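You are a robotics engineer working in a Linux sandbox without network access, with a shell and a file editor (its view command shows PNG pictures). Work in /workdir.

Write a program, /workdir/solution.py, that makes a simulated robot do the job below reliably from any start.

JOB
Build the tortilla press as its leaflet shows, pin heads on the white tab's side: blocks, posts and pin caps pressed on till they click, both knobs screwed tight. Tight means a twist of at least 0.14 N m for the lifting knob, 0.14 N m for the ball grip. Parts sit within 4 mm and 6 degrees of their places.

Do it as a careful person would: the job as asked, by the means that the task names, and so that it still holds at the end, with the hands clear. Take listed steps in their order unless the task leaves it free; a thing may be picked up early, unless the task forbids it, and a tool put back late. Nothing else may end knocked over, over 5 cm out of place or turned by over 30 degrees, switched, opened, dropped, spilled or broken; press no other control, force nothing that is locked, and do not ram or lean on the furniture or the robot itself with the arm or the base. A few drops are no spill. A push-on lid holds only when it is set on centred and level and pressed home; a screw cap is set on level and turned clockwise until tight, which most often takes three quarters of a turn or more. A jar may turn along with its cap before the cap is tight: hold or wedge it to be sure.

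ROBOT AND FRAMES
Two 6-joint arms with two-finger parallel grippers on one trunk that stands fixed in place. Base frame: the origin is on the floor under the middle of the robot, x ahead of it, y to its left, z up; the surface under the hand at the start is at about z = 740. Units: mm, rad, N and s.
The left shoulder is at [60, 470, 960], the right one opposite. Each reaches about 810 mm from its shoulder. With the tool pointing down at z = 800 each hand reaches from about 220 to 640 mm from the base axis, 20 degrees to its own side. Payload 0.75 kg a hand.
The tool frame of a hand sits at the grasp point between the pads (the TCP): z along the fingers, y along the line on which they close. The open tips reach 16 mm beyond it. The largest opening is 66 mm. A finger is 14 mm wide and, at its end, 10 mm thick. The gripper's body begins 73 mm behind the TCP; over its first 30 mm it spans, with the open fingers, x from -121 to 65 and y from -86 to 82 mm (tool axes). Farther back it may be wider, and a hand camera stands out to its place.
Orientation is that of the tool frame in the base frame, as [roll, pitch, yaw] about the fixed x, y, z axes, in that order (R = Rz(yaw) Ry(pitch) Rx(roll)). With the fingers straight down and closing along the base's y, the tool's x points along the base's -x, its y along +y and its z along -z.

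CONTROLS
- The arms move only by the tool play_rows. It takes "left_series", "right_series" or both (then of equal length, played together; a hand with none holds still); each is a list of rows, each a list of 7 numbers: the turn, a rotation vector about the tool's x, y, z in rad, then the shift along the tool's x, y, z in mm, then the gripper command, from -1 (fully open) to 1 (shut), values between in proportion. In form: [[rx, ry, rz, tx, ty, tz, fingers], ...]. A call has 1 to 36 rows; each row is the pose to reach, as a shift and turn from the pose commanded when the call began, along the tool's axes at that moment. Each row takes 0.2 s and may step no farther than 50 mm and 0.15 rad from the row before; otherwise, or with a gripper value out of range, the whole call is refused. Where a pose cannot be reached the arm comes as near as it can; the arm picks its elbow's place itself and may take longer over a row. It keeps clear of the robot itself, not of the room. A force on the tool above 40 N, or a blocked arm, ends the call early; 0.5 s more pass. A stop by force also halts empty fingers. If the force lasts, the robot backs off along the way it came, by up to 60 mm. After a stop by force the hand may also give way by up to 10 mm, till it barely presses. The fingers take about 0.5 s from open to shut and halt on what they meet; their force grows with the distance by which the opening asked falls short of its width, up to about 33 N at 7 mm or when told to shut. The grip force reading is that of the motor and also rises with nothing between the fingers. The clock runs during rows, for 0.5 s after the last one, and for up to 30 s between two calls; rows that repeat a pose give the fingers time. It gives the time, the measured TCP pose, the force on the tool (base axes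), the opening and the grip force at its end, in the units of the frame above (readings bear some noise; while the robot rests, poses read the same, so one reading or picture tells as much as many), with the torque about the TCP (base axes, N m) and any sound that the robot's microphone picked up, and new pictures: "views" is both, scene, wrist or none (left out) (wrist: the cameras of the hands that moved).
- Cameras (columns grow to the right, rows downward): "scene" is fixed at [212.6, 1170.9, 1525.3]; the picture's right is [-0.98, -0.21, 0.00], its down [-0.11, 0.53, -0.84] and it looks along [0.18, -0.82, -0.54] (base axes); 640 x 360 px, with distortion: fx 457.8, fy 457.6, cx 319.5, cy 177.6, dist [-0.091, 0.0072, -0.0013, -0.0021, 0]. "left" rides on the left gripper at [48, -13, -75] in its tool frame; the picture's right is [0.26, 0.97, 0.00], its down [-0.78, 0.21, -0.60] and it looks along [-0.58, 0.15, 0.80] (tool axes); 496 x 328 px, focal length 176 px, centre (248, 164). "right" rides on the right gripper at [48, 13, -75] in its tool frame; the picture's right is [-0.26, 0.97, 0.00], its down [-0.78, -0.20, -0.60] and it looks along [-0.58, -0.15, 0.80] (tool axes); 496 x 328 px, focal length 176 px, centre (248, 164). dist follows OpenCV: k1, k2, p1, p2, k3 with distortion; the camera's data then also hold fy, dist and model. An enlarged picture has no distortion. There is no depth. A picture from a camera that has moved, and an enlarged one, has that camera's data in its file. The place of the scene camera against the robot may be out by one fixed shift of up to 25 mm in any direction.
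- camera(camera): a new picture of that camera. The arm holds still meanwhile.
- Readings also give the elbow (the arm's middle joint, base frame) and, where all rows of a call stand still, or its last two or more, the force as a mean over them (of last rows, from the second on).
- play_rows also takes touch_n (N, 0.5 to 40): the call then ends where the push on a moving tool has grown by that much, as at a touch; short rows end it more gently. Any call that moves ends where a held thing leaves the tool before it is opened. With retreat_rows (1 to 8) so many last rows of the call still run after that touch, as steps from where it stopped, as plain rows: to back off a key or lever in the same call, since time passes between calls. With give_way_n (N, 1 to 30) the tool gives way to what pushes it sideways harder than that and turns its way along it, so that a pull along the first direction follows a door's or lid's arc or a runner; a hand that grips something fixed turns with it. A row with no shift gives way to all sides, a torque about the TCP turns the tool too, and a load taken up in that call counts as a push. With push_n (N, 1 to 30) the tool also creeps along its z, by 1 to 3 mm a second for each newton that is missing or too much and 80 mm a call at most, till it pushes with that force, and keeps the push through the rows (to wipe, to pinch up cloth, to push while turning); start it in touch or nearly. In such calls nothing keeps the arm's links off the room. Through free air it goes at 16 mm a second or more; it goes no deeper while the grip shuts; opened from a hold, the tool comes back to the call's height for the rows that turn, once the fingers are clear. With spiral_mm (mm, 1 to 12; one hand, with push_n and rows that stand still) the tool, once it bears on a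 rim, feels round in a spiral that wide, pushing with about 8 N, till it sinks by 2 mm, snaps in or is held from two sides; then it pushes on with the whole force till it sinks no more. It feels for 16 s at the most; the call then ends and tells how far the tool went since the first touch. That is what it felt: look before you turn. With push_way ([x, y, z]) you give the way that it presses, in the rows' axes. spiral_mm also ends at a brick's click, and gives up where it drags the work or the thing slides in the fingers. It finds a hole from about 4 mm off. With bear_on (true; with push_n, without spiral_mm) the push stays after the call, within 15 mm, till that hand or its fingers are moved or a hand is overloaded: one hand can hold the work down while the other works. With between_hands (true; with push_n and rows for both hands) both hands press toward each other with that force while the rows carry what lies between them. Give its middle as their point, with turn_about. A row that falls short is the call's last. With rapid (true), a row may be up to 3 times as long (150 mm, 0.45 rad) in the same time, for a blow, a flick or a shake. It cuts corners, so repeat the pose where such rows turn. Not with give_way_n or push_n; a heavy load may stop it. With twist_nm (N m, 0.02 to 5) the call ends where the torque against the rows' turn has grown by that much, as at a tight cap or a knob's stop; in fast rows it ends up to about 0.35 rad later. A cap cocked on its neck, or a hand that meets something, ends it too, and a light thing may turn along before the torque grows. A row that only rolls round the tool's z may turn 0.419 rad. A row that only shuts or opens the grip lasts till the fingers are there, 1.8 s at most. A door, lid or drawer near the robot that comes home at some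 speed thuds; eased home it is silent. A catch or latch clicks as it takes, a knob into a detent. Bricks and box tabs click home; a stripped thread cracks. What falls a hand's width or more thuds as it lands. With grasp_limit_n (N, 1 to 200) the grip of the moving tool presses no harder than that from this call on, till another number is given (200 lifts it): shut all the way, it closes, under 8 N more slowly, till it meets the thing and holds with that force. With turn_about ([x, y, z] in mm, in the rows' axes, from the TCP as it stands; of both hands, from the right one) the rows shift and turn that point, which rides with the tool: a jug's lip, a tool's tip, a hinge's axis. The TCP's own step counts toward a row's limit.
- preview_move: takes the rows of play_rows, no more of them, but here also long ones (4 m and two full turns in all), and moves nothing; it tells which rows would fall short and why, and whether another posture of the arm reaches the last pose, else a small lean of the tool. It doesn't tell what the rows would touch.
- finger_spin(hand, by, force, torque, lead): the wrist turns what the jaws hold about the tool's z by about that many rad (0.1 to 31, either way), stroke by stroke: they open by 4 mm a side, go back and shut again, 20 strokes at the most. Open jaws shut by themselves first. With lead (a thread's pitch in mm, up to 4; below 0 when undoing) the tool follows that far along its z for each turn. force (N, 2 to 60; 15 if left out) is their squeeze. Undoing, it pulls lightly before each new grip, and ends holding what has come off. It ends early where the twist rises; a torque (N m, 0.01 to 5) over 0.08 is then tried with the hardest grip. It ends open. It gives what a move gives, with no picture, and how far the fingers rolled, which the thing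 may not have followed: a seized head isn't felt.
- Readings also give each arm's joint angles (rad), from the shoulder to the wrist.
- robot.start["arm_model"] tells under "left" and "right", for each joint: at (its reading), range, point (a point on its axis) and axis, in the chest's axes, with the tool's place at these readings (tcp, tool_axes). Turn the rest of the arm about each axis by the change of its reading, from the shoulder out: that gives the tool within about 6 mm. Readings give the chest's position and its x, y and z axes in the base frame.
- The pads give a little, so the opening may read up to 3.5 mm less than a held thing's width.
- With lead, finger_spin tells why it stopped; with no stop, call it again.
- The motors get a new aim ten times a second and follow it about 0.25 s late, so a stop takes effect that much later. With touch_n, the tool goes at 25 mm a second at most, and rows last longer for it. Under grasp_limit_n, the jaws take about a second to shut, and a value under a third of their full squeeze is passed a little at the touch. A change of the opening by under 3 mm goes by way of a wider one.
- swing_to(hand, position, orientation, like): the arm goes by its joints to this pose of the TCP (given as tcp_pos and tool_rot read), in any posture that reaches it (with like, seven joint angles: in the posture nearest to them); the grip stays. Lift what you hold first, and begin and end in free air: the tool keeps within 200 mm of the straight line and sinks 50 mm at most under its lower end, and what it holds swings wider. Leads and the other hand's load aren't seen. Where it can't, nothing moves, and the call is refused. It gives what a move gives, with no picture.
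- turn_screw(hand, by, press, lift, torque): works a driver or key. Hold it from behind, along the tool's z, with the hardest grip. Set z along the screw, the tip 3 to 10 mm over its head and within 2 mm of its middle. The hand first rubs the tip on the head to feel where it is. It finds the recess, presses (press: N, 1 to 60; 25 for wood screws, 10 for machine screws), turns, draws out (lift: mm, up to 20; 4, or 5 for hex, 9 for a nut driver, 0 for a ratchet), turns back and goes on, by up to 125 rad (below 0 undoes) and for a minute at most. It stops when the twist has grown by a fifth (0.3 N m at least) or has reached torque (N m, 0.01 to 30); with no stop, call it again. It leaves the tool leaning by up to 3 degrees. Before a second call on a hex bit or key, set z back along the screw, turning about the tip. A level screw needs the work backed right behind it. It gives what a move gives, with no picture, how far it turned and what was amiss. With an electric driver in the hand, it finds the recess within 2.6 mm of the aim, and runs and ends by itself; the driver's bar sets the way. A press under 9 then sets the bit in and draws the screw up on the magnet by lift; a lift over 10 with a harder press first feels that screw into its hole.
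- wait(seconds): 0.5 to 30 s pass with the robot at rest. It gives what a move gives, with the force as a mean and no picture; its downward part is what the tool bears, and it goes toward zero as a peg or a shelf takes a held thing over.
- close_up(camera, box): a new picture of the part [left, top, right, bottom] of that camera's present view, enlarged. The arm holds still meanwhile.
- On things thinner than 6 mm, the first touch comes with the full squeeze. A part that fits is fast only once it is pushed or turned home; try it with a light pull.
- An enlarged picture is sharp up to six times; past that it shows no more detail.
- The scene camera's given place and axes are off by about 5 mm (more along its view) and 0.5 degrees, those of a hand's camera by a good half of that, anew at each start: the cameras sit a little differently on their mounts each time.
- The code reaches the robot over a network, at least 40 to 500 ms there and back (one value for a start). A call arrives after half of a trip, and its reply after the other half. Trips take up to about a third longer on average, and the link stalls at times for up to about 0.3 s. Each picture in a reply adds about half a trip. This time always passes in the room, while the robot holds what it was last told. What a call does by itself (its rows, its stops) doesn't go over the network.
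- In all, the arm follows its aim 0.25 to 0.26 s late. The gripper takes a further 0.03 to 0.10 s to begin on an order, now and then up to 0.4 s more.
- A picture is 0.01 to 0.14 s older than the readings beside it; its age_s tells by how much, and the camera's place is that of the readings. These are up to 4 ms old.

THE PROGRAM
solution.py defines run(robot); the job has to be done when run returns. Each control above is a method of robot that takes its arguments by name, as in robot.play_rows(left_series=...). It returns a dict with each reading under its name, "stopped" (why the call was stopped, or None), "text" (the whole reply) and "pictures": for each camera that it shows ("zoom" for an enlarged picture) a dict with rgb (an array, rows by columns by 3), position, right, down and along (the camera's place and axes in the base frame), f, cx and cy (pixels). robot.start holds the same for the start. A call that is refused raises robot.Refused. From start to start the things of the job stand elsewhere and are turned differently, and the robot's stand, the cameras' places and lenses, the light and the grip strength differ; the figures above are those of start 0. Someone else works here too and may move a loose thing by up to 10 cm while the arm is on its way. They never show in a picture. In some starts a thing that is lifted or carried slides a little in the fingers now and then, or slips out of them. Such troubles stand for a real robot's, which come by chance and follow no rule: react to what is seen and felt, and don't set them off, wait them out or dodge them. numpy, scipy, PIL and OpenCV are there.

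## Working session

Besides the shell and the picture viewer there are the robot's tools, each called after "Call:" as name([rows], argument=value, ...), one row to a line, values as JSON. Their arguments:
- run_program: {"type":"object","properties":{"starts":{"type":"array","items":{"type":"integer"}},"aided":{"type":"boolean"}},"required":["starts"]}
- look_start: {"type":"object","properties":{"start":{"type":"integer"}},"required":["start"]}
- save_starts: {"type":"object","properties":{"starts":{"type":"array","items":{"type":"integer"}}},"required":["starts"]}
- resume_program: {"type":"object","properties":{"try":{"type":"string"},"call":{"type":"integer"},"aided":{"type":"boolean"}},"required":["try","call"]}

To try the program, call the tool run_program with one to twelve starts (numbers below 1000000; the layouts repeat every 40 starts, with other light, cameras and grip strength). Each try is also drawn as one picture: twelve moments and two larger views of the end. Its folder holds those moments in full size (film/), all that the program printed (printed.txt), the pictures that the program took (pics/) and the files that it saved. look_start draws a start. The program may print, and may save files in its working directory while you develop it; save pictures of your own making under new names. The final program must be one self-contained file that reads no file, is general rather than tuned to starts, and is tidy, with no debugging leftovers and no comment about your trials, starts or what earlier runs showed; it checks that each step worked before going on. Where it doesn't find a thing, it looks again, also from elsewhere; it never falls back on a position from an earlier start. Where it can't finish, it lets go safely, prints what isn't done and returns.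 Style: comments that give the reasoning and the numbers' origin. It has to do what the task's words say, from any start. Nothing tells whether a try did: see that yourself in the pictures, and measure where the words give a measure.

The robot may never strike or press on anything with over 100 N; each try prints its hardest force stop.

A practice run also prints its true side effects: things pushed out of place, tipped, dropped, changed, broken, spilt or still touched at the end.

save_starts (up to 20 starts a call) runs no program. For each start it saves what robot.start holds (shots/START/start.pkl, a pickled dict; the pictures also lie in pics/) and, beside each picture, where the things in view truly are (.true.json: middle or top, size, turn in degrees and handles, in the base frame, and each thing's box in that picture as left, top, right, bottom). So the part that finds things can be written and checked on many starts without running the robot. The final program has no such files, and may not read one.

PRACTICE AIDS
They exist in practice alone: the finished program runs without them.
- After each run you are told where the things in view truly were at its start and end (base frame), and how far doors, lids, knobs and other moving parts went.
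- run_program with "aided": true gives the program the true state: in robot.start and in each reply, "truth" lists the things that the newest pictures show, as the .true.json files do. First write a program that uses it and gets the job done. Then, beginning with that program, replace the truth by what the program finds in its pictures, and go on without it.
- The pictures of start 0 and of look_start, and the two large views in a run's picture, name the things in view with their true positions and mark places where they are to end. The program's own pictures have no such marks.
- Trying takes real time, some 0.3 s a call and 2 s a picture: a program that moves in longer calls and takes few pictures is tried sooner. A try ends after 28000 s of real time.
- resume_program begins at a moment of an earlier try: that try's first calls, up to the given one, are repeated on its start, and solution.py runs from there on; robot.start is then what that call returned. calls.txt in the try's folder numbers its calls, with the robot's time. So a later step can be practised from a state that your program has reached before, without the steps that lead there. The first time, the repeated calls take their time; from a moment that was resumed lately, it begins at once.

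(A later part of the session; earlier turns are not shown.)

```bash
cd /workdir; cat src/c_vision.py src/d_belief.py
```

```text
# ----------------------------------------------------------------------------------------------
# Fitting shapes to the edges in pictures
# ----------------------------------------------------------------------------------------------
# Brightness and two colour differences. The colours count double: shadows and wood grain are
# mostly steps in brightness, the outlines of the parts are steps in colour too.
OPPONENT = np.array([[0.33, 0.34, 0.33], [1.6, -1.6, 0.0], [0.8, 0.8, -1.6]], np.float32)

# The materials as Gaussians over (log R/G, log G/B, log G), with the table's own colour moved to
# TABLE_TINT: name, mean, standard deviations, correlations (first with second, first with third,
# second with third).
TABLE_TINT = np.array([0.19, 0.28])
MATERIALS = [
    ("table", (0.19, 0.28, 5.08), (0.03, 0.05, 0.25), (0.6, -0.4, -0.3)),
    ("dark", (0.34, 0.21, 4.3), (0.08, 0.11, 0.35), (0.85, 0.0, 0.0)),
    ("oak", (0.39, 0.50, 4.65), (0.08, 0.12, 0.35), (0.7, -0.4, -0.3)),
    ("white", (0.04, 0.03, 5.3), (0.04, 0.05, 0.25), (0.5, 0.0, 0.0)),
    ("grey", (0.03, -0.02, 4.6), (0.08, 0.10, 0.4), (0.7, 0.0, 0.0)),
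    ("black", (0.03, -0.02, 3.5), (0.11, 0.13, 0.4), (0.6, 0.0, 0.0)),
    ("green", (-0.55, 0.42, 4.4), (0.22, 0.14, 0.4), (-0.5, 0.0, 0.0)),
    ("red", (1.05, 0.05, 3.9), (0.25, 0.10, 0.4), (0.3, -0.5, 0.0)),
]
# What each kind of piece may look like.
LOOKS = {"dark": ("dark",), "oak": ("oak",), "dowel": ("table", "oak"), "white": ("white", "grey"),
         "steel": ("white", "grey", "black"), "black": ("black", "grey"), "green": ("green",),
         "red": ("red",), "wood": ("dark", "oak"), "table": ("table",)}


def log_colours(rgb):
    logs = np.log(np.asarray(rgb, np.float32) + 6)
    return np.stack([logs[..., 0] - logs[..., 1], logs[..., 1] - logs[..., 2], logs[..., 1]], -1)


def table_tint(rgb):
    """The colour cast of a camera, from the table's colour in a wide picture (mean shift)."""
    values, mode = log_colours(rgb[::3, ::3]).reshape(-1, 3), np.r_[TABLE_TINT, 5.1]
    for width in (1.6, 1.2, 1.0, 1.0, 1.0):
        weights = np.exp(-0.5 * (((values - mode) / (width * np.array([0.05, 0.08, 0.3]))) ** 2).sum(1))
        mode = weights @ values / (weights.sum() + 1e-9)
    return mode[:2] - TABLE_TINT


class Picture:
    def __init__(self, data, tint=(0.0, 0.0)):
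        self.rgb = np.asarray(data["rgb"], np.uint8)
        self.height, self.width = self.rgb.shape[:2]
        self.f, self.centre = data["f"], np.array([data["cx"], data["cy"]]) - 0.5
        self.read = frame(square(np.array([data["right"], data["down"], data["along"]]).T),
                          data["position"])
        smooth = cv2.GaussianBlur(self.rgb.astype(np.float32), (0, 0), 0.6)
        self.colours = smooth @ OPPONENT.T
        self.logs = log_colours(smooth) - np.float32([*tint, 0])
        self.steps, self.odds = None, None

    def looks(self, kind):
        """For each pixel the chance that it shows this kind of piece."""
        if self.odds is None:
            odds = {}
            for name, mean, deviations, (ab, ac, bc) in MATERIALS:
                cover = np.outer(deviations, deviations) * [[1, ab, ac], [ab, 1, bc], [ac, bc, 1]]
                whiten = np.linalg.inv(np.linalg.cholesky(cover)).astype(np.float32)
                far = (((self.logs - np.float32(mean)) @ whiten.T) ** 2) @ np.ones(3, np.float32)
                # Student's t with 9 degrees of freedom: shadows and glare lie far out.
                odds[name] = odds.get(name, 0) + np.linalg.det(whiten) / (1 + far / 9) ** 6
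            total = sum(odds.values()) + np.float32(0.02)
            self.odds = {look: sum(odds[name] for name in names) / total for look, names in LOOKS.items()}
        return self.odds[kind]

    def project(self, points):
        return self.f * points[..., :2] / np.maximum(points[..., 2:], 1.0) + self.centre

    def rays(self, pixels):
        flat = (np.asarray(pixels, float) - self.centre) / self.f
        return np.concatenate([flat, np.ones_like(flat[..., :1])], -1)

    def inside(self, pixels, margin=0):
        return ((pixels >= margin) & (pixels <= np.array([self.width, self.height]) - 1 - margin)).all(-1)

    def sample(self, image, pixels):
        flat = pixels.reshape(len(pixels), -1, 2).astype(np.float32)
        values = cv2.remap(image, flat, None, cv2.INTER_LINEAR, borderMode=cv2.BORDER_REPLICATE)
        return values.reshape(pixels.shape[:-1] + image.shape[2:])

    def step_maps(self):
        """For 8 directions: how strong a step across that direction each pixel shows (0 to 1)."""
        if self.steps is None:
            smooth = cv2.GaussianBlur(self.colours, (0, 0), 0.7)
            level = cv2.GaussianBlur(smooth[..., 0], (0, 0), 2.0)[..., None] + 20
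            du = cv2.Sobel(smooth, cv2.CV_32F, 1, 0, scale=1 / 8) / level
            dv = cv2.Sobel(smooth, cv2.CV_32F, 0, 1, scale=1 / 8) / level
            uu, uv, vv = (du * du).sum(-1), (du * dv).sum(-1), (dv * dv).sum(-1)
            self.steps = np.zeros((8,) + uu.shape, np.float32)
            for k in range(8):
                c, s = np.cos(k * np.pi / 8), np.sin(k * np.pi / 8)
                across = c * c * uu + 2 * c * s * uv + s * s * vv
                along = uu + vv - across
                strength = np.sqrt(np.maximum(across - 4 * along, 0))
                self.steps[k] = cv2.dilate(strength / (strength + 0.04), np.ones((3, 3)))
        return self.steps

    def find_steps(self, pixels, normals, kinds, span):
        """The four best steps within span pixels across each point: offsets, appeal and strengths.
        On an outline, a step appeals in full only where the piece's colour ends at it."""
        offsets = np.arange(-span - 2, span + 3)
        tangents = normals[:, ::-1] * [1, -1]
        grid = (pixels[:, None, None] + offsets[:, None, None] * normals[:, None, None]
                + np.array([-1.5, 0, 1.5])[:, None] * tangents[:, None, None])
        profile = self.sample(self.colours, grid).mean(2)
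        slope = np.linalg.norm(profile[:, 2:] - profile[:, :-2], axis=-1) / 2
        before, peak, after = slope[:, :-2], slope[:, 1:-1], slope[:, 2:]
        level = (profile[:, :-4, 0] + profile[:, 4:, 0]) / 2 + 20
        strength = np.where((peak > before) & (peak >= after), peak / level, 0)
        at = offsets[2:-2] + np.clip((after - before) / (2 * (2 * peak - before - after) + 1e-6), -0.5, 0.5)
        strength = strength ** 2 / (strength ** 2 + 0.035 ** 2)
        appeal = strength.copy()
        for kind in set(kinds) - {""}:
            which = kinds == kind
            own = self.sample(self.looks(kind), grid[which]).mean(2)
            appeal[which] *= 0.2 + 0.8 * np.clip(1.5 * (own[:, :-4] - own[:, 4:]), 0, 1)
            strength[which] *= 0.6 + 0.4 * np.clip(2 * own[:, :-4], 0, 1)
        best = np.argsort(-appeal, 1)[:, :4]
        return [np.take_along_axis(values, best, 1) for values in (at, appeal, strength)]


class Outline:
    """Points along the visible edges of a shape in one picture."""

    def __init__(self, picture, shape, pose, blockers=(), spacing=4.0, most=400):
        """pose and the blockers' poses are given in the camera's frame."""
        eye = inv(pose)[:3, 3]
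        starts, ends, out, piece = shape.edges(eye)
        a, b = apply(pose, starts), apply(pose, ends)
        length = np.linalg.norm(picture.project(a) - picture.project(b), axis=1)
        length = np.minimum(length, 3 * picture.width) * (np.maximum(a[:, 2], b[:, 2]) > 20)
        total = np.r_[0, np.cumsum(length)]
        along = np.arange(spacing / 2, total[-1], spacing)
        edge = np.searchsorted(total, along, "right") - 1
        share = (along - total[edge]) / length[edge]
        points = starts[edge] + share[:, None] * (ends - starts)[edge]
        seen = apply(pose, points)
        keep = np.flatnonzero((seen[:, 2] > 20) & picture.inside(picture.project(seen), 4)
                              & (points[:, 2] > shape.true_from))
        keep = keep[~shape.hides(points[keep], eye, piece[edge[keep]])]
        for other, other_pose in blockers:
            back = inv(other_pose)
            keep = keep[~other.hides(apply(back, seen[keep]), back[:3, 3])]
        self.in_view = len(keep) / max(len(along), 1)
        if len(keep) > most:
            spacing *= len(keep) / most
            keep = keep[np.linspace(0, len(keep) - 1, most).astype(int)]
        edge = edge[keep]
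        self.scale = picture.f / seen[keep, 2]
        # Neighbouring points err alike: 32 pixels or 12 mm of an edge are worth one reading.
        self.worth = spacing / np.maximum(32, 12 * self.scale)
        self.picture, self.points, self.piece = picture, points[keep], piece[edge]
        self.ways, self.out = unit(ends - starts)[edge], out[edge]
        self.pixels = picture.project(seen[keep])
        tangents = unit(picture.project(apply(pose, self.points + 0.1 * self.ways)) - self.pixels)
        self.normals = tangents[:, ::-1] * [1, -1]
        outward = picture.project(apply(pose, self.points + 0.1 * self.out)) - self.pixels
        self.normals *= np.where(np.sum(outward * self.normals, 1) < 0, -1, 1)[:, None]
        self.outer = self.out.any(1)
        self.kinds = np.where(self.outer, np.array([p.colour or "" for p in shape.pieces])[self.piece], "")

    def best_shift(self, reach):
        """The shift in pixels, up to reach, that lays the outline best on the picture's steps."""
        maps = self.picture.step_maps()
        bins = np.round(np.arctan2(self.normals[:, 1], self.normals[:, 0]) / (np.pi / 8)).astype(int) % 8
        rim, size = reach + 4, 2 * reach + 1
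        padded = np.pad(maps, ((0, 0), (rim, rim), (rim, rim)), constant_values=0.2)
        own = {kind: np.pad(self.picture.looks(kind), rim, mode="edge") for kind in set(self.kinds) - {""}}

        def window(image, pixel):
            u, v = np.round(pixel).astype(int) + 4
            return image[v:v + size, u:u + size]

        score = np.zeros((size, size), np.float32)
        for k, pixel, normal, kind in zip(bins, self.pixels, self.normals, self.kinds):
            if kind:
                ends = window(own[kind], pixel - 3 * normal) - window(own[kind], pixel + 3 * normal)
                score += window(padded[k], pixel) * (0.2 + 0.8 * np.maximum(ends, 0))
            else:
                score += 0.4 * window(padded[k], pixel)
        score = cv2.GaussianBlur(score, (0, 0), 1.0)
        v, u = np.mgrid[-reach:reach + 1, -reach:reach + 1]
        best = np.argmax(score * (1 - 0.15 * (u * u + v * v) / reach ** 2))
        return np.array([u.flat[best], v.flat[best]], float)

    def rates(self, pose):
        """Pixels that each point moves in u and v for a shift and turn of the shape in its own axes."""
        seen = apply(pose, self.points)
        slope = np.zeros((len(seen), 2, 3))
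        slope[:, 0, 0] = slope[:, 1, 1] = 1
        slope[:, :, 2] = -seen[:, :2] / seen[:, 2:]
        slope = (slope * (self.picture.f / seen[:, 2])[:, None, None]) @ pose[:3, :3]
        return np.concatenate([slope, np.cross(self.points[:, None], slope)], 2)


def nudged(pose, step):
    return pose @ frame(rot(step[3:]), step[:3])


def own_difference(A, B):
    D = inv(A) @ B
    return np.r_[D[:3, 3], rotvec(D)]


class Fit:
    """The pose of a shape in the camera's frame, from pictures taken at one place.

    spread is the covariance of the guess, as a shift and turn in the shape's own axes.
    support is the share of the visible outline that found its edge, details the same without the
    shape's main piece."""

    def __init__(self, pictures, shape, guess, spread, blockers=(), start=None):
        self.pose = guess if start is None else start
        self.support, self.details, self.count, self.spread = 0.0, 0.0, 0, spread
        weight = np.linalg.inv(spread)
        widest = sorted(pictures, key=lambda picture: picture.f)[:1]
        if start is None:
            self.slide(widest[0], shape, spread, blockers)
        for used, span, widths in ((widest, 20, (12, 8, 5)), (pictures, 9, (4, 2.5, 1.5)),
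                                   (pictures, 4, (1.5, 1.0, 0.8))):
            self.outlines = [Outline(picture, shape, self.pose, blockers) for picture in used]
            self.outlines = [outline for outline in self.outlines if len(outline.points)]
            self.count = sum(len(outline.points) for outline in self.outlines)
            if self.count < 8:
                self.support = 0.0
                continue
            found = [o.picture.find_steps(o.pixels, o.normals, o.kinds, span) for o in self.outlines]
            offsets, appeal, strengths = (np.vstack(column) for column in zip(*found))
            rates = np.vstack([np.einsum("nk,nkj->nj", o.normals, o.rates(self.pose)) for o in self.outlines])
            trust = np.concatenate([np.where(o.outer, 1.0, 0.5) * o.worth for o in self.outlines])
            scale = np.concatenate([o.scale for o in self.outlines])
            prior, step = own_difference(guess, self.pose), np.zeros(6)
            for width in np.repeat(widths, 3):
                # The shapes themselves are good to about 0.1 mm.
                error = np.hypot(0.5 * width, 0.1 * scale)
                misses = (offsets - (rates @ step)[:, None]) / error[:, None]
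                odds = appeal * np.exp(-0.5 * (misses / 2) ** 2)
                shares = odds / (odds.sum(1, keepdims=True) + 0.1)
                worth = trust / error ** 2
                information = (rates.T * (shares.sum(1) * worth)) @ rates + weight
                step = np.linalg.solve(information, rates.T @ ((shares * offsets).sum(1) * worth) - weight @ prior)
            self.pose, self.spread = nudged(self.pose, step), np.linalg.inv(information)
            self.hits = (strengths * np.exp(-0.5 * (misses / 3) ** 2)).max(1)
            self.support = float(np.average(self.hits, weights=trust))
            minor = np.concatenate([o.piece != 0 for o in self.outlines])
            self.details = self.hits[minor].sum() / (minor.sum() + 2)
        off = own_difference(guess, self.pose)
        self.surprise = float(np.sqrt(off @ weight @ off))

    def slide(self, picture, shape, spread, blockers):
        """A first, wide search: the outline slides over the picture as a whole."""
        outline = Outline(picture, shape, self.pose, blockers, most=200)
        if len(outline.points) < 8:
            return
        rates = outline.rates(self.pose).mean(0)
        pixel_spread = rates @ spread @ rates.T
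        reach = int(np.clip(3 * np.sqrt(np.linalg.eigvalsh(pixel_spread)[-1]), 4, 90))
        gain = spread @ rates.T @ np.linalg.inv(pixel_spread + 0.01 * np.eye(2))
        self.pose = nudged(self.pose, gain @ outline.best_shift(reach))


def carry(T):
    """Takes a small shift and turn of one frame to that of a frame which stands at T in it."""
    R, p = T[:3, :3], T[:3, 3]
    A = np.zeros((6, 6))
    A[:3, :3] = A[3:, 3:] = R.T
    A[:3, 3:] = R.T @ np.cross(np.eye(3), p).T
    return A


def carried(spread, T):
    return carry(T) @ spread @ carry(T).T


def spread_of(shifts, degrees):
    return np.diag(np.r_[np.ones(3) * shifts, np.ones(3) * degrees * DEG] ** 2)
# ----------------------------------------------------------------------------------------------
# What is known: a Kalman filter over the arms' errors and the poses of all things
# ----------------------------------------------------------------------------------------------
class Belief:
    """The unknowns come in sixes. Each six belongs to an Offset, which holds its best value."""
    SIZE = 6 * 32

    def __init__(self):
        self.cover, self.offsets = np.zeros((self.SIZE, self.SIZE)), []

    def spread(self, rates):
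        return rates @ self.cover @ rates.T

    def settle(self, rates, before, change, after):
        """Something that depends on the unknowns by these rates was known with the covariance
        before. A measurement changed it, and left the covariance after."""
        gain = self.cover @ rates.T @ np.linalg.inv(before)
        for offset, step in zip(self.offsets, (gain @ change).reshape(-1, 6)):
            offset.nudge(step)
        cover = self.cover - gain @ (before - after) @ gain.T
        self.cover = (cover + cover.T) / 2

    def observe(self, rates, miss, errors):
        before = self.spread(rates) + np.diag(np.square(errors))
        self.settle(rates, before, np.asarray(miss, float), 0 * before)


class Offset:
    """Six unknowns: a pose, or a value for each joint."""

    def __init__(self, belief, value, spread):
        self.belief, self.slot = belief, slice(6 * len(belief.offsets), 6 * len(belief.offsets) + 6)
        belief.offsets.append(self)
        self.rates = np.eye(belief.SIZE)[self.slot]
        self.reset(value, spread)

    def nudge(self, step):
        self.value = nudged(self.value, step) if self.value.ndim == 2 else self.value + step

    def loosen(self, spread, keep=1.0):
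        self.belief.cover[self.slot] *= keep
        self.belief.cover[:, self.slot] *= keep
        self.belief.cover[self.slot, self.slot] += spread

    def reset(self, value, spread):
        self.value = np.array(value, float)
        self.loosen(spread, keep=0.0)

    def follow(self, value, rates):
        """From now on it stands for something that depends on the unknowns by these rates."""
        change = np.eye(self.belief.SIZE)
        change[self.slot] = rates
        self.value, self.belief.cover = value, change @ self.belief.cover @ change.T

    def upon(self, pose, rates):
        return pose @ self.value, carry(self.value) @ rates + self.rates


def relative(outer, inner):
    """One (pose, rates) pair as seen from another."""
    pose = inv(outer[0]) @ inner[0]
    return pose, inner[1] - carry(pose) @ outer[1]


ROOM = (np.eye(4), np.zeros((6, Belief.SIZE)))


class Thing:
    """A part. It rides on its holder: an arm, another part, or nothing."""

    def __init__(self, belief, kind, pose, spread):
        self.kind, self.holder, self.place = kind, None, Offset(belief, pose, spread)

    def shape(self):
        return SHAPES[self.kind]

    @property
    def pose(self):
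        return self.place.value if self.holder is None else self.holder.pose @ self.place.value

    @property
    def root(self):
        return self.holder.root if isinstance(self.holder, Thing) else self

    @property
    def middle(self):
        return apply(self.pose, self.shape.middle)

    def known(self):
        return self.place.upon(*(ROOM if self.holder is None else self.holder.known()))

    def ride_on(self, holder):
        self.place.follow(*relative(ROOM if holder is None else holder.known(), self.known()))
        self.holder = holder

    @contextlib.contextmanager
    def supposed_at(self, place):
        believed, self.place.value = self.place.value, place
        try:
            yield
        finally:
            self.place.value = believed

    def loosen(self, shifts, degrees):
        """It may have moved by so much, about its middle and along the room's axes."""
        self.place.loosen(carried(spread_of(shifts, degrees), inv(shift(*self.middle)) @ self.pose))
```

```bash
cd /workdir; cat src/e_arm.py
```

```text
# ----------------------------------------------------------------------------------------------
# The arms
# ----------------------------------------------------------------------------------------------
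# Lengths from the robot's arm model: shoulder to elbow, elbow to wrist, wrist to TCP.
UPPER_ARM, FOREARM, WRIST = np.array([59.55, 0.0, 300.0]), 300.0, 199.8
JOINTS = [0, 1, 3, 4, 5, 6]          # the readings' third angle is always 0
# Measured in free motion: how far each joint gives way (rad for each N m).
GIVE = np.array([14, 8, 7, 17, 17, 65]) / 1000
OPEN, EMPTY = 66.0, 2.5              # the thinnest thing to hold, a pin's shank, reads 4.5 mm or more
# The robot's own stand reaches this far ahead and this high (probed with preview_move, plus 12 mm).
STAND = (180.0, 858.0)
HAND_CORNERS = np.vstack([piece.corners for piece in HAND_BODY])


class Trouble(Exception):
    """A step didn't work out; it may be tried again. lost is a thing that has to be looked for."""

    def __init__(self, what, lost=None):
        super().__init__(what)
        self.lost = lost


def about_y(angle):
    c, s = np.cos(angle), np.sin(angle)
    return np.array([[c, 0, s], [0, 1, 0], [-s, 0, c]])


def about_z(angle):
    c, s = np.cos(angle), np.sin(angle)
    return np.array([[c, -s, 0], [s, c, 0], [0, 0, 1]])


class Posture:
    def __init__(self, arm, q):
        waist = about_z(-arm.sign * q[0])
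        self.upper = waist @ about_y(q[1])
        self.fore = waist @ about_y(q[1] + q[2])
        rolled = self.fore @ about_z(-arm.sign * q[3])
        R = rolled @ about_y(q[4]) @ about_z(-arm.sign * q[5])
        self.elbow = arm.shoulder + self.upper @ UPPER_ARM
        self.wrist = self.elbow + FOREARM * self.fore[:, 2]
        self.tool = frame(R, self.wrist + WRIST * R[:, 2])
        self.axes = np.array([-arm.sign * Z, waist[:, 1], waist[:, 1], -arm.sign * self.fore[:, 2],
                              rolled[:, 1], -arm.sign * R[:, 2]])
        self.pivots = np.array([arm.shoulder] * 2 + [self.elbow] + [self.wrist] * 3)

    def rates(self, point):
        """The shift of a point on the hand, and the hand's turn, for a turn of each joint."""
        return np.vstack([np.cross(self.axes, point - self.pivots).T, self.axes.T])

    def torques(self, point, force, torque=(0, 0, 0)):
        return self.rates(point).T @ np.r_[np.asarray(force) / 1000, torque]

    def sag(self):
        """How far each command must lie from its joint to bear the arm's weight (fitted to the
        readings in many postures)."""
        links = np.array([self.upper[:, 2], self.fore[:, 2], self.tool[:3, 2]])
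        weights = [[0, 0, 0], [15.5, 12, 3.8], [0, 9.5, 2.4], [0, 0, 7], [0, 0, 6], [0, 0, 0]]
        return np.sum(self.axes @ np.cross(links, Z).T * weights, 1) / 1000

    def friction(self):
        """How far each joint trails its command as it moves; the shoulder does so more under load."""
        return np.array([3, 7.7 + 340 * abs(self.sag()[1]), 7.5, 3, 3.5, 3]) / 1000


class Arm:
    """Joint angles here are always those that the motors read; poses are the true ones, as far
    as the pictures have told the difference."""

    def __init__(self, link, belief, corner, side, start):
        self.link, self.corner, self.side, self.sign = link, corner, side, 1 if side == "left" else -1
        self.shoulder = np.round(start["chest position"]) + (60, 470 * self.sign, 0)
        self.q, self.opening = None, OPEN
        # The part in the fingers, the same if the arm bears it, how it was taken, what it rode on
        # before, and the seat that it is bound for.
        self.held = self.load = self.hold = self.taken_from = self.fitting = None
        self.zero = Offset(belief, np.zeros(6), np.diag(np.array([1, 1, 1, 2.5, 2.5, 2.5]) * DEG) ** 2)
        self.flex = Offset(belief, [0, -0.42, -0.44, 0, 0, 0], np.diag([0, 0.25, 0.27, 0.6, 0.5, 0]) ** 2)
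        self.drift = Offset(belief, np.zeros(6), spread_of(0.8, 0.25))
        self.read(start)
        self.lens = Picture(start["pictures"][side])
        self.tint = np.zeros(2)
        self.read_mount = inv(Posture(self, self.q).tool) @ self.lens.read
        self.mount = Offset(belief, self.read_mount, spread_of(2.5, 0.3))
        self.command, self.ways, self.trims = self.felt_command, np.ones(6, int), np.zeros((2, 6))

    # Where the arm is
    def angles(self, tool):
        """The joint angles that give a pose (or each of an array of them), with the elbow up and the
        wrist bent down. Out of reach, the elbow's angle says so by being straight."""
        x, y, z = np.moveaxis(tool[..., :3, 3] - WRIST * tool[..., :3, 2] - self.shoulder, -1, 0)
        upper, out = np.linalg.norm(UPPER_ARM), np.hypot(x, y)
        bend = np.arccos(np.clip((out ** 2 + z ** 2 - upper ** 2 - FOREARM ** 2) / (2 * upper * FOREARM), -1, 1))
        lean = np.arctan2(out, z) - np.arctan2(FOREARM * np.sin(bend), upper + FOREARM * np.cos(bend))
        crank, heading = np.arctan2(UPPER_ARM[0], UPPER_ARM[2]), np.arctan2(y, x)
        c, s, cos, sin = np.cos(heading), np.sin(heading), np.cos(lean + bend), np.sin(lean + bend)
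        fore = np.stack([c * cos, s * cos, -sin, -s, c, 0 * c, c * sin, s * sin, cos], -1)
        R = fore.reshape(x.shape + (3, 3)) @ tool[..., :3, :3]
        return np.stack([-self.sign * heading, lean - crank, bend + crank,
                         -self.sign * np.arctan2(R[..., 1, 2], R[..., 0, 2]), np.arccos(np.clip(R[..., 2, 2], -1, 1)),
                         -self.sign * np.arctan2(R[..., 2, 1], -R[..., 2, 0])], -1)

    def sag(self, q, force=(0, 0, 0)):
        """As Posture.sag, with the load's weight and a force that the TCP exerts."""
        posture, weight = Posture(self, q), WEIGHTS.get(self.load.kind, 0) if self.load else 0
        return posture.sag() + GIVE * posture.torques(posture.tool[:3, 3], force + weight * Z)

    def true_posture(self, q):
        return Posture(self, q + self.zero.value + self.flex.value * self.sag(q))

    def pose_at(self, q):
        return nudged(self.true_posture(q).tool, self.drift.value)

    def solve(self, tool):
        q = self.angles(tool @ inv(nudged(np.eye(4), self.drift.value))) - self.zero.value
        return q - self.flex.value * self.sag(q)

    def effort(self, tool):
        """How awkward a pose is: 0 is easy, infinite is out of reach. Near a straight elbow or wrist
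        the joints must go far for a small step of the hand, and friction spoils the aim."""
        _, _, elbow, twist, bend, roll = np.moveaxis(self.angles(tool) - self.zero.value, -1, 0)
        room = np.stack([elbow - 0.42, 1.9 - abs(twist), bend - 0.2, 2.1 - bend, 2.95 - abs(roll)], -1)
        cost = np.clip(1 - room / [0.55, 1.0, 0.4, 0.2, 0.3], 0, 1) ** 2 @ [3, 1, 1, 1, 1]
        x, z = (tool[..., k, :3] @ HAND_CORNERS.T + tool[..., k, 3:] for k in (0, 2))
        free = (tool[..., 0, 3] > 205) & ((x > STAND[0]) | (z > STAND[1])).all(-1)
        return np.where(free & self.has_room(tool) & (room.min(-1) > 0), cost, np.inf)[()]

    def has_room(self, tool, slack=0.0):
        """Whether the hand's body keeps clear of the leaflet and of the next kit on the table. The
        leaflet stands behind all parts, over 400 mm from the table's edge, and leans back by 27
        degrees. The next kit begins 780 mm from the table's end and is up to 80 mm high."""
        x, y, z = (tool[..., k, :3] @ HAND_CORNERS.T + tool[..., k, 3:] for k in range(3))
        leaflet = np.maximum(tool[..., 0, 3:], self.corner[0] + 375) + 30 + 0.45 * (z - TABLE)
        return ((x < leaflet + slack) & ((y < self.corner[1] + 790) | (z > TABLE + 88 - slack))).all(-1)

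    def raised(self, pose, height):
        """A pose lifted to a height, and drawn in if that is out of reach."""
        if height > pose[2, 3]:
            pose = moved(pose, (height - pose[2, 3]) * Z)
            for _ in range(12):
                if self.angles(pose)[2] < 0.45:
                    pose = moved(pose, 8 * unit((self.shoulder - pose[:3, 3]) * [1, 1, 0]))
        return pose

    @property
    def pose(self):
        return self.pose_at(self.q)

    @property
    def eye(self):
        return self.pose @ self.mount.value

    def known(self):
        posture = self.true_posture(self.q)
        rates = np.kron(np.eye(2), posture.tool[:3, :3].T) @ posture.rates(posture.tool[:3, 3])
        return self.pose, rates @ self.zero.rates + rates * self.sag(self.q) @ self.flex.rates + self.drift.rates

    def known_eye(self):
        return self.mount.upon(*self.known())

    def read(self, reply):
        def value(name):
            return reply[f"{self.side}_{name}"]

        roll, pitch, yaw = value("tool_rot")
        tool = frame(rot(yaw * Z) @ rot(pitch * Y) @ rot(roll * X), value("tcp_pos"))
        self.arrive(self.angles(tool))
        self.gap = value("finger_gap")
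        self.force = np.array(reply.get(f"{self.side}_mean force", value("wrist_force")), float)
        self.twist = -float(np.dot(value("torque"), tool[:3, 2]))
        # The forces are reckoned from the motors, so they tell how far off the command lies.
        posture = Posture(self, self.q)
        self.strain = GIVE * posture.torques(posture.wrist, self.force, value("torque"))
        self.felt_command = Posture(self, self.q + posture.sag() - self.strain).tool

    def arrive(self, q):
        """The error that the joints' zeros and flex don't explain changes over about 150 mm."""
        if self.q is not None:
            way = difference(Posture(self, self.q).tool, Posture(self, q).tool)
            keep = np.exp(-(np.linalg.norm(way[:3]) + 150 * np.linalg.norm(way[3:])) / 150)
            self.drift.value *= keep
            self.drift.loosen((1 - keep ** 2) * spread_of(0.8, 0.25), keep)
        self.q = q

    # Moving
    def lead(self, q, force=(0, 0, 0)):
        """The joints' commands that bring them to these angles, with a force at the TCP. Each is
        led by its friction in the way that it is going, and by what has been learnt about that way."""
        return q + self.sag(q, force) + (2 * self.ways - 1) * Posture(self, q).friction() + self.trims[self.ways, range(6)]

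    def commands(self, path, forces=itertools.repeat((0, 0, 0))):
        poses, before = [], self.q
        for q, force in zip(path, forces):
            self.ways, before = np.where(np.abs(q - before) > 0.0004, q > before, self.ways), q
            poses.append(Posture(self, self.lead(q, force)).tool)
        return poses

    def rows(self, poses):
        """The poses, with more put in wherever a step is longer than a row may be."""
        steps, before = [], self.command
        for pose in poses:
            way = own_difference(before, pose)
            limit = 0.41 if np.abs(way[:5]).max() < 1e-6 else 0.145
            count = int(max(np.linalg.norm(way[:3]) / 48, np.linalg.norm(way[3:]) / limit)) + 1
            steps += [between(before, pose, (k + 1) / count) for k in range(count)]
            before = pose
        return steps

    def series(self, poses):
        ways = [own_difference(self.command, pose) for pose in poses]
        return [[*map(float, way[3:]), *map(float, way[:3]), float(1 - 2 * self.opening / OPEN)] for way in ways]

    def play(self, poses, **options):
        """Goes through commanded poses."""
        while poses:
            poses = self.rows(poses)
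            now, poses = poses[:36], poses[36:]
            self.link.play({self: now}, **options)

    def follow(self, path):
        self.play(self.commands(path))

    def line(self, goal, speed=150.0, ease=True, start=None):
        """Joint angles for a straight way to a pose, slow at its end; speed in mm a second."""
        start = self.pose if start is None else start
        way = difference(start, goal)
        length = max(np.linalg.norm(way[:3]), 200 * np.linalg.norm(way[3:]), 1e-6)
        left, step = [0.0], 1.5 if ease else speed / 5
        while left[-1] + step < length:
            left.append(left[-1] + step)
            step = min(2 * step, speed / 5)
        return [self.solve(between(goal, start, rest / length)) for rest in left[::-1]]

    def miss(self, goal, point):
        """How far a point of the hand (in its own axes) is from where the goal has it, and the turn."""
        return difference(self.pose @ shift(*point), goal @ shift(*point))

    def close_in(self, goal, way, within, point=(0, 0, 0), tries=8):
        """Brings a point of the hand within so many mm of a goal, from which it will go on along a way.
        The joints stick and slip by 2 to 4 mrad, so small corrections fail. But a slow run-up
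        from the same side ends in much the same place each time, and that can be trimmed."""
        q = self.solve(goal)
        back = self.solve(moved(goal, -3 * way)) - q
        self.ways = np.where(np.abs(back) > 0.0005, back < 0, self.ways)
        back -= (2 * self.ways - 1) * (2 * Posture(self, q).friction() + 0.009)
        trims, before = self.trims.copy(), np.inf
        for count in range(tries):
            aim = self.lead(q)
            self.play([Posture(self, aim + share * back).tool for share in (0.6, 1, 0.7, 0.4, 0.2, 0.1, 0, 0)])
            miss = self.miss(goal, point)
            along, far = miss[:3] @ way, np.linalg.norm(miss[:3])
            # Friction alone shows as up to 20 N, and a miss that is its doing shrinks when it is trimmed.
            if np.linalg.norm(self.force) > 27 or count > 1 and far > max(5, 0.8 * before):
                self.trims = trims
                raise Trouble("something is in the hand's way")
            self.learn(q, 0.35 if count else 0.7)
            before = far
            if max(np.linalg.norm(miss[:3] - along * way), abs(along) / 2.5, 40 * np.linalg.norm(miss[3:])) < within:
                return

    def learn(self, q, share):
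        """The joints should have come to these angles. Most of the miss holds for either way."""
        step = share * np.clip(q - self.q, -0.02, 0.02)
        self.trims += 0.75 * step
        self.trims[self.ways, range(6)] += 0.25 * step

    def glide(self, goal, speed=60.0):
        """Straight on to a pose. Joints that have hardly any way to go are left as they stick."""
        path = self.line(goal, speed)
        way = path[-1] - self.solve(frame(goal[:3, :3], self.pose[:3, 3]))
        way = np.where(np.abs(path[-1] - self.q) > 0.02, path[-1] - self.q, way)
        self.ways = np.where(np.abs(way) > 0.008, way > 0, self.ways)
        self.play([Posture(self, self.lead(q)).tool for q in path + path[-1:]])

    def creep(self, goal, way, point=(0, 0, 0)):
        """Inches along a way to a goal that is a few mm off. The aim begins short of it, and moves on
        till the readings show that a point of the hand is there."""
        step = self.solve(moved(goal, 3 * way)) - self.q
        self.ways = np.where(np.abs(step) > 0.002, step > 0, self.ways)
        for ahead in np.arange(-1.2, 3, 0.8):
            if self.miss(goal, point)[:3] @ way < 0.6:
                return
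            path = self.line(moved(goal, ahead * way), 15)
            self.play([Posture(self, self.lead(q)).tool for q in path + path[-1:]])

    def leaning(self, goal, force, yielding=False):
        """Commands that lean on what holds the hand at a goal. They are worked out joint by joint,
        so that the force has no part that would shove the work sideways. A yielding hand only
        stands against the force: it is not helped over its own friction."""
        q = self.solve(goal)
        aim = q + self.sag(q, force) + self.trims.mean(0) if yielding else self.lead(q, force)
        return [Posture(self, q).tool for q in np.linspace(self.angles(self.command), aim, 6)[[1, 2, 3, 4, 5, 5, 5]]]

    def set_fingers(self, opening, rows=2, **options):
        self.opening = float(np.clip(opening, 0, OPEN))
        self.play([self.command] * rows, **options)

    # Looking
    def shoot(self, points=None, margin=0.0, finest=0.2):
        """A picture of these points of the room with a margin round them, or of the whole view.
        It is not enlarged beyond finest mm to a pixel."""
        size = np.array([self.lens.width, self.lens.height], float)
        middle, share = size / 2, 1.0
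        if points is not None:
            seen = apply(inv(self.eye), points)
            pixels, depth = self.lens.project(seen), np.maximum(seen[:, 2:], 30)
            room = 1.2 * margin * self.lens.f / depth
            low, high = np.clip((pixels - room).min(0), 0, size), np.clip((pixels + room).max(0), 0, size)
            share = np.clip(max(*(high - low) / size, finest * self.lens.f / np.median(depth)), 1 / 6, 1)
            middle = np.clip((low + high) / 2, share * size / 2, size - share * size / 2)
        return self.enlarge(middle - share * size / 2, share)

    def enlarge(self, corner, share):
        size = np.array([self.lens.width, self.lens.height], float)
        corners = np.r_[corner, corner + share * size].clip(0, np.r_[size, size])
        reply = self.link.call("close_up", camera=self.side, box=[float(v) for v in corners])
        picture = Picture(reply["pictures"]["zoom"], self.tint)
        self.arrive(self.angles(picture.read @ inv(self.read_mount)))
        return picture


class Link:
    """Calls the robot and hands the readings to both arms. It also keeps count of the sounds:
    a part snaps as it clicks home, and pops if it comes loose again."""

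    def __init__(self, robot):
        self.robot, self.arms, self.reply = robot, [], robot.start
        self.snaps, self.pops, self.cracked = 0, 0, False

    def call(self, control, **arguments):
        try:
            self.reply = getattr(self.robot, control)(**arguments)
        except self.robot.Refused as refusal:
            raise Trouble(f"the robot refused: {refusal}") from None
        sounds = " ".join(line for line in self.reply["text"].splitlines() if line.startswith("heard"))
        self.snaps += sounds.count("snap")
        self.pops += sounds.count("pop")
        self.cracked |= "crack" in sounds
        if "clock" in self.reply:
            for arm in self.arms:
                arm.read(self.reply)
        return self.reply

    def play(self, moves, **options):
        """One call of rows, for one arm or both."""
        series = {f"{arm.side}_series": arm.series(poses) for arm, poses in moves.items()}
        stopped = self.call("play_rows", **series, **options)["stopped"]
        for arm, poses in moves.items():
            # After a stop the robot holds the arm where it is, so the command lies above it by the sag.
            arm.command = Posture(arm, arm.q + Posture(arm, arm.q).sag()).tool if stopped else poses[-1]
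        for arm in self.arms:
            if arm.held and arm.gap < EMPTY:
                part = arm.held
                part.ride_on(None if arm.load else arm.taken_from)
                arm.held = arm.load = None
                raise Trouble(f"the {part.kind} slipped out of the fingers", lost=part)
        if stopped and not ("twist_nm" in options and "torque" in stopped):
            raise Trouble(f"the arm was stopped: {stopped}")
```

```bash
cd /workdir; cat src/f_world.py
```

```text
# ----------------------------------------------------------------------------------------------
# The room: what is in the way, and what the cameras see of it
# ----------------------------------------------------------------------------------------------
FOREARM_SHAPE = Shape([box((-35, 35), (-35, 35), (-30, FOREARM))], margin=5)


def gap_between(shape, pose, others, enough):
    """The clearance between a shape and others, or enough."""
    points = apply(pose, shape.skin)
    low, high = points.min(0), points.max(0)
    for other, other_pose in others:
        middle = apply(other_pose, other.middle)
        if enough > 0 and np.linalg.norm(middle - middle.clip(low, high)) < other.reach + enough:
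            enough = other.distance(apply(inv(other_pose), points), enough)
            enough = shape.distance(apply(inv(pose) @ other_pose, other.skin), enough)
    return enough


def nearest(shape, pose, others, enough):
    """The same, with the table among the others."""
    return gap_between(shape, pose, others, min(enough, (shape.skin @ pose[2, :3]).min() + pose[2, 3] - TABLE))


def least_support(kind):
    """True fits have a support of 0.65 and more, false ones up to 0.55. Steel shows its edges less well."""
    return 0.35 if kind in PIN_LENGTH else 0.58


class World:
    def __init__(self, robot):
        self.link, self.belief, self.things = Link(robot), Belief(), []
        self.corner = np.full(2, np.inf)   # of the table, nearest and farthest right, once it has been seen
        self.arms = self.link.arms = [Arm(self.link, self.belief, self.corner, side, robot.start) for side in ("left", "right")]

    def other(self, arm):
        return self.arms[arm is self.arms[0]]

    def all(self, kind):
        return [thing for thing in self.things if thing.kind == kind]

    # Moving about
    def obstacles(self, arm=None, skip=()):
        found = [(thing.shape, thing.pose) for thing in self.things if thing not in skip and not (arm and thing is arm.load)]
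        if arm:
            other = self.other(arm)
            posture = other.true_posture(other.q)
            found += [(hand(round(other.gap)), other.pose), (FOREARM_SHAPE, frame(posture.fore, posture.elbow))]
        return found

    def tops(self, skip, margin):
        """A function that tells how high the things within a margin of points stand. Beyond the
        table's edges, and by the leaflet and the next kit, nothing can be put down."""
        image = np.full((330, 200), TABLE, np.float32)
        pieces = [apply(pose, piece.corners) for shape, pose in self.obstacles(skip=skip) for piece in shape.pieces]
        for corners in sorted(pieces, key=lambda corners: corners[:, 2].max()):
            outline = cv2.convexHull(np.round((corners[:, :2] - (100, -500)) / 4).astype(np.int32))
            cv2.fillConvexPoly(image, outline, float(corners[:, 2].max()))
        image = cv2.dilate(image, cv2.getStructuringElement(cv2.MORPH_ELLIPSE, (margin // 2 + 1,) * 2))

        def tops(points, edges=True):
            cells = np.round((points[..., :2] - (100, -500)) / 4).astype(int).clip(0, (199, 329))
            off = edges & ((points[..., :2] < self.corner + margin + 5) | (points[..., :2] > self.corner + (385, 755))).any(-1)
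            return np.where(off, np.inf, image[cells[..., 1], cells[..., 0]])

        return tops

    def distances(self, things):
        """A function that tells how far points lie from these things, seen from above; negative inside."""
        image = np.ones((660, 400), np.uint8)
        for thing in things:
            outline = cv2.convexHull(np.round((apply(thing.pose, thing.shape.corners)[:, :2] - (100, -500)) / 2).astype(np.int32))
            cv2.fillConvexPoly(image, outline, 0)
        image = 2 * (cv2.distanceTransform(image, cv2.DIST_L2, 5) - cv2.distanceTransform(1 - image, cv2.DIST_L2, 5)).clip(-99, 99)

        def distances(points):
            cells = np.round((points[..., :2] - (100, -500)) / 2).astype(int).clip(0, (399, 659))
            return image[cells[..., 1], cells[..., 0]]

        return distances

    def clearance(self, arm, tools, enough, skip=()):
        """How near the hand and its load come to anything in these poses, or enough."""
        if not arm.has_room(np.array(tools), 10).all():
            return 0.0
        obstacles = self.obstacles(arm, skip)
        for tool in tools:
            enough = nearest(hand(round(max(arm.gap, arm.opening))), tool, obstacles, enough)
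            if arm.load:
                enough = nearest(arm.load.shape, tool @ arm.load.place.value, obstacles, enough)
        return enough

    def travel(self, arm, goal):
        """Up, across by the joints, and down; no higher than is needed to pass 20 mm clear of
        everything, so that a part that slips has no long fall."""
        start = arm.pose
        lowest = min(start[2, 3], goal[2, 3])
        for height in np.arange(lowest, max(lowest + 1, TABLE + 300), 20):
            first, last = arm.raised(start, height), arm.raised(goal, height)
            a, b = arm.solve(first), arm.solve(last)
            coarse = [arm.pose_at(q) for q in np.linspace(a, b, 9)]
            steps = np.array([difference(*pair) for pair in zip(coarse, coarse[1:])]).reshape(8, 2, 3)
            count = int(8 * (np.linalg.norm(steps, axis=2) / [44, 0.135]).max()) + 1
            if self.clearance(arm, [arm.pose_at(q) for q in np.linspace(a, b, 2 * count + 1)], 20) >= 20:
                break
        path = [arm.q] + ([] if first is start else arm.line(first, 200, ease=False))
        path += list(np.linspace(a, b, count + 1)[1:])
        path += [] if last is goal else arm.line(goal, 200, ease=False, start=last)
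        # Shorter steps at the end, so that the arm doesn't swing past the goal.
        arm.follow(path[1:-1] + [path[-2] + share * (path[-1] - path[-2]) for share in (0.6, 0.9, 1.0)])

    def park(self, arm):
        goal = frame(DOWN, (330, 440 * arm.sign, TABLE + 270))
        if np.linalg.norm(arm.pose[:3, 3] - goal[:3, 3]) > 50:
            self.travel(arm, goal)

    # Seeing
    def blockers(self, arm, thing):
        back = inv(arm.eye)
        others = self.obstacles(arm, [thing])
        if arm.load not in (None, thing):
            others.append((arm.load.shape, arm.load.pose))
        return [(fingers(round(arm.gap)), inv(arm.mount.value))] + [(shape, back @ pose) for shape, pose in others]

    def expect(self, arm, thing):
        """Where a thing should show in the camera's frame, the rates, and how sure that is. Its edges
        show within 0.15 mm of where they are, or 0.5 mm on steel, and its distance within 0.6 %."""
        guess, rates = relative(arm.known_eye(), thing.known())
        blur, sight = 0.5 if thing.kind in PIN_LENGTH else 0.15, np.r_[inv(guess)[:3, 3] - thing.shape.middle, 0, 0, 0]
        own = spread_of(blur / 2, blur / thing.shape.reach / DEG) + 0.006 ** 2 * np.outer(sight, sight)
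        return guess, rates, self.belief.spread(rates) + own

    def frame_up(self, arm, thing, start=None):
        """A picture of what can be seen of a thing."""
        guess, _, spread = self.expect(arm, thing)
        if start is not None:
            guess, spread = inv(arm.eye) @ start, spread_of(1, 1)
        outline = Outline(arm.lens, thing.shape, guess, self.blockers(arm, thing), spacing=2)
        points = apply(arm.eye @ guess, outline.points if len(outline.points) > 3 else thing.shape.corners)
        return arm.shoot(points, 4 + 2.5 * np.sqrt(np.trace(spread[:3, :3]) / 2))

    def see(self, arm, thing, start=None):
        """Finds a thing near where it is expected, or near a start, and learns from it."""
        picture = self.frame_up(arm, thing, start)
        guess, rates, spread = self.expect(arm, thing)
        fit = Fit([picture], thing.shape, guess, spread, self.blockers(arm, thing), start if start is None else inv(arm.eye) @ start)
        found = fit.support >= least_support(thing.kind) and fit.surprise < 5.5
        if found:
            self.belief.settle(rates, spread, own_difference(guess, fit.pose), fit.spread)
        return found

    def best_of(self, arm, thing, shape, picture, guesses, riders=()):
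        """Of several (pose in the room, spread) guesses for a thing, the one that fits best: its
        index and its fit. A few edges fit anywhere, so they count for less. Riders only hide it."""
        back, blockers = inv(arm.eye), self.blockers(arm, thing)
        fits = [Fit([picture], shape, back @ pose, spread,
                    blockers + [(part.shape, back @ pose @ inv(thing.pose) @ part.pose) for part in riders])
                for pose, spread in guesses]
        for fit in fits:
            fit.support *= min(fit.count / 40, 1) * (fit.surprise < 5.5)
        return max(enumerate(fits), key=lambda entry: entry[1].support * (1 + entry[1].details / 2))

    def in_sight(self, arm, thing):
        """How many mm of a thing's edges the camera should see."""
        outline = Outline(arm.lens, thing.shape, self.expect(arm, thing)[0], self.blockers(arm, thing), most=2000)
        return np.sum(4 / outline.scale)

    def find_fingers(self, arm):
        """The fingertips in the picture tell how the camera sits on the hand."""
        shape = fingers(round(arm.gap))
        picture = arm.shoot(apply(arm.pose, [(0, side * (arm.gap / 2 + 8), 8) for side in (1, -1)]), 12)
        guess, rates = relative(arm.known_eye(), arm.known())
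        spread = self.belief.spread(rates) + spread_of(0.3, 0.1)
        fit = Fit([picture], shape, guess, spread)
        if fit.support > 0.6:
            self.belief.settle(rates, spread, own_difference(guess, fit.pose), fit.spread)
        return fit.support > 0.6

    def overlook(self, target, distance, arms, heading=0.0):
        """Brings a camera to where it has a point in the open band above the fingers, and gives its
        arm. If it can, it looks from the robot's side, or from so many degrees round from there."""
        views = []
        for arm, yaw, lean in itertools.product(arms, range(-180, 180, 20), (0, 10, 20, 32, 44, -12, -24)):
            R = rot((heading + yaw) * DEG * Z) @ DOWN @ rot(-lean * DEG * Y)
            sight = np.array([-np.sin(13 * DEG), 0, np.cos(13 * DEG)])
            tool = frame(R, target - R @ (arm.mount.value[:3, 3] + distance * sight))
            views.append((arm.effort(tool) + abs(yaw) / 60 + (lean / 30) ** 2, arm, tool))
        for cost, arm, tool in sorted(views, key=lambda view: view[0]):
            if np.isfinite(cost) and nearest(hand(OPEN), tool, self.obstacles(), 25) >= 25:
                self.park(self.other(arm))
                arm.opening = OPEN
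                self.travel(arm, tool)
                return arm
        return None
```

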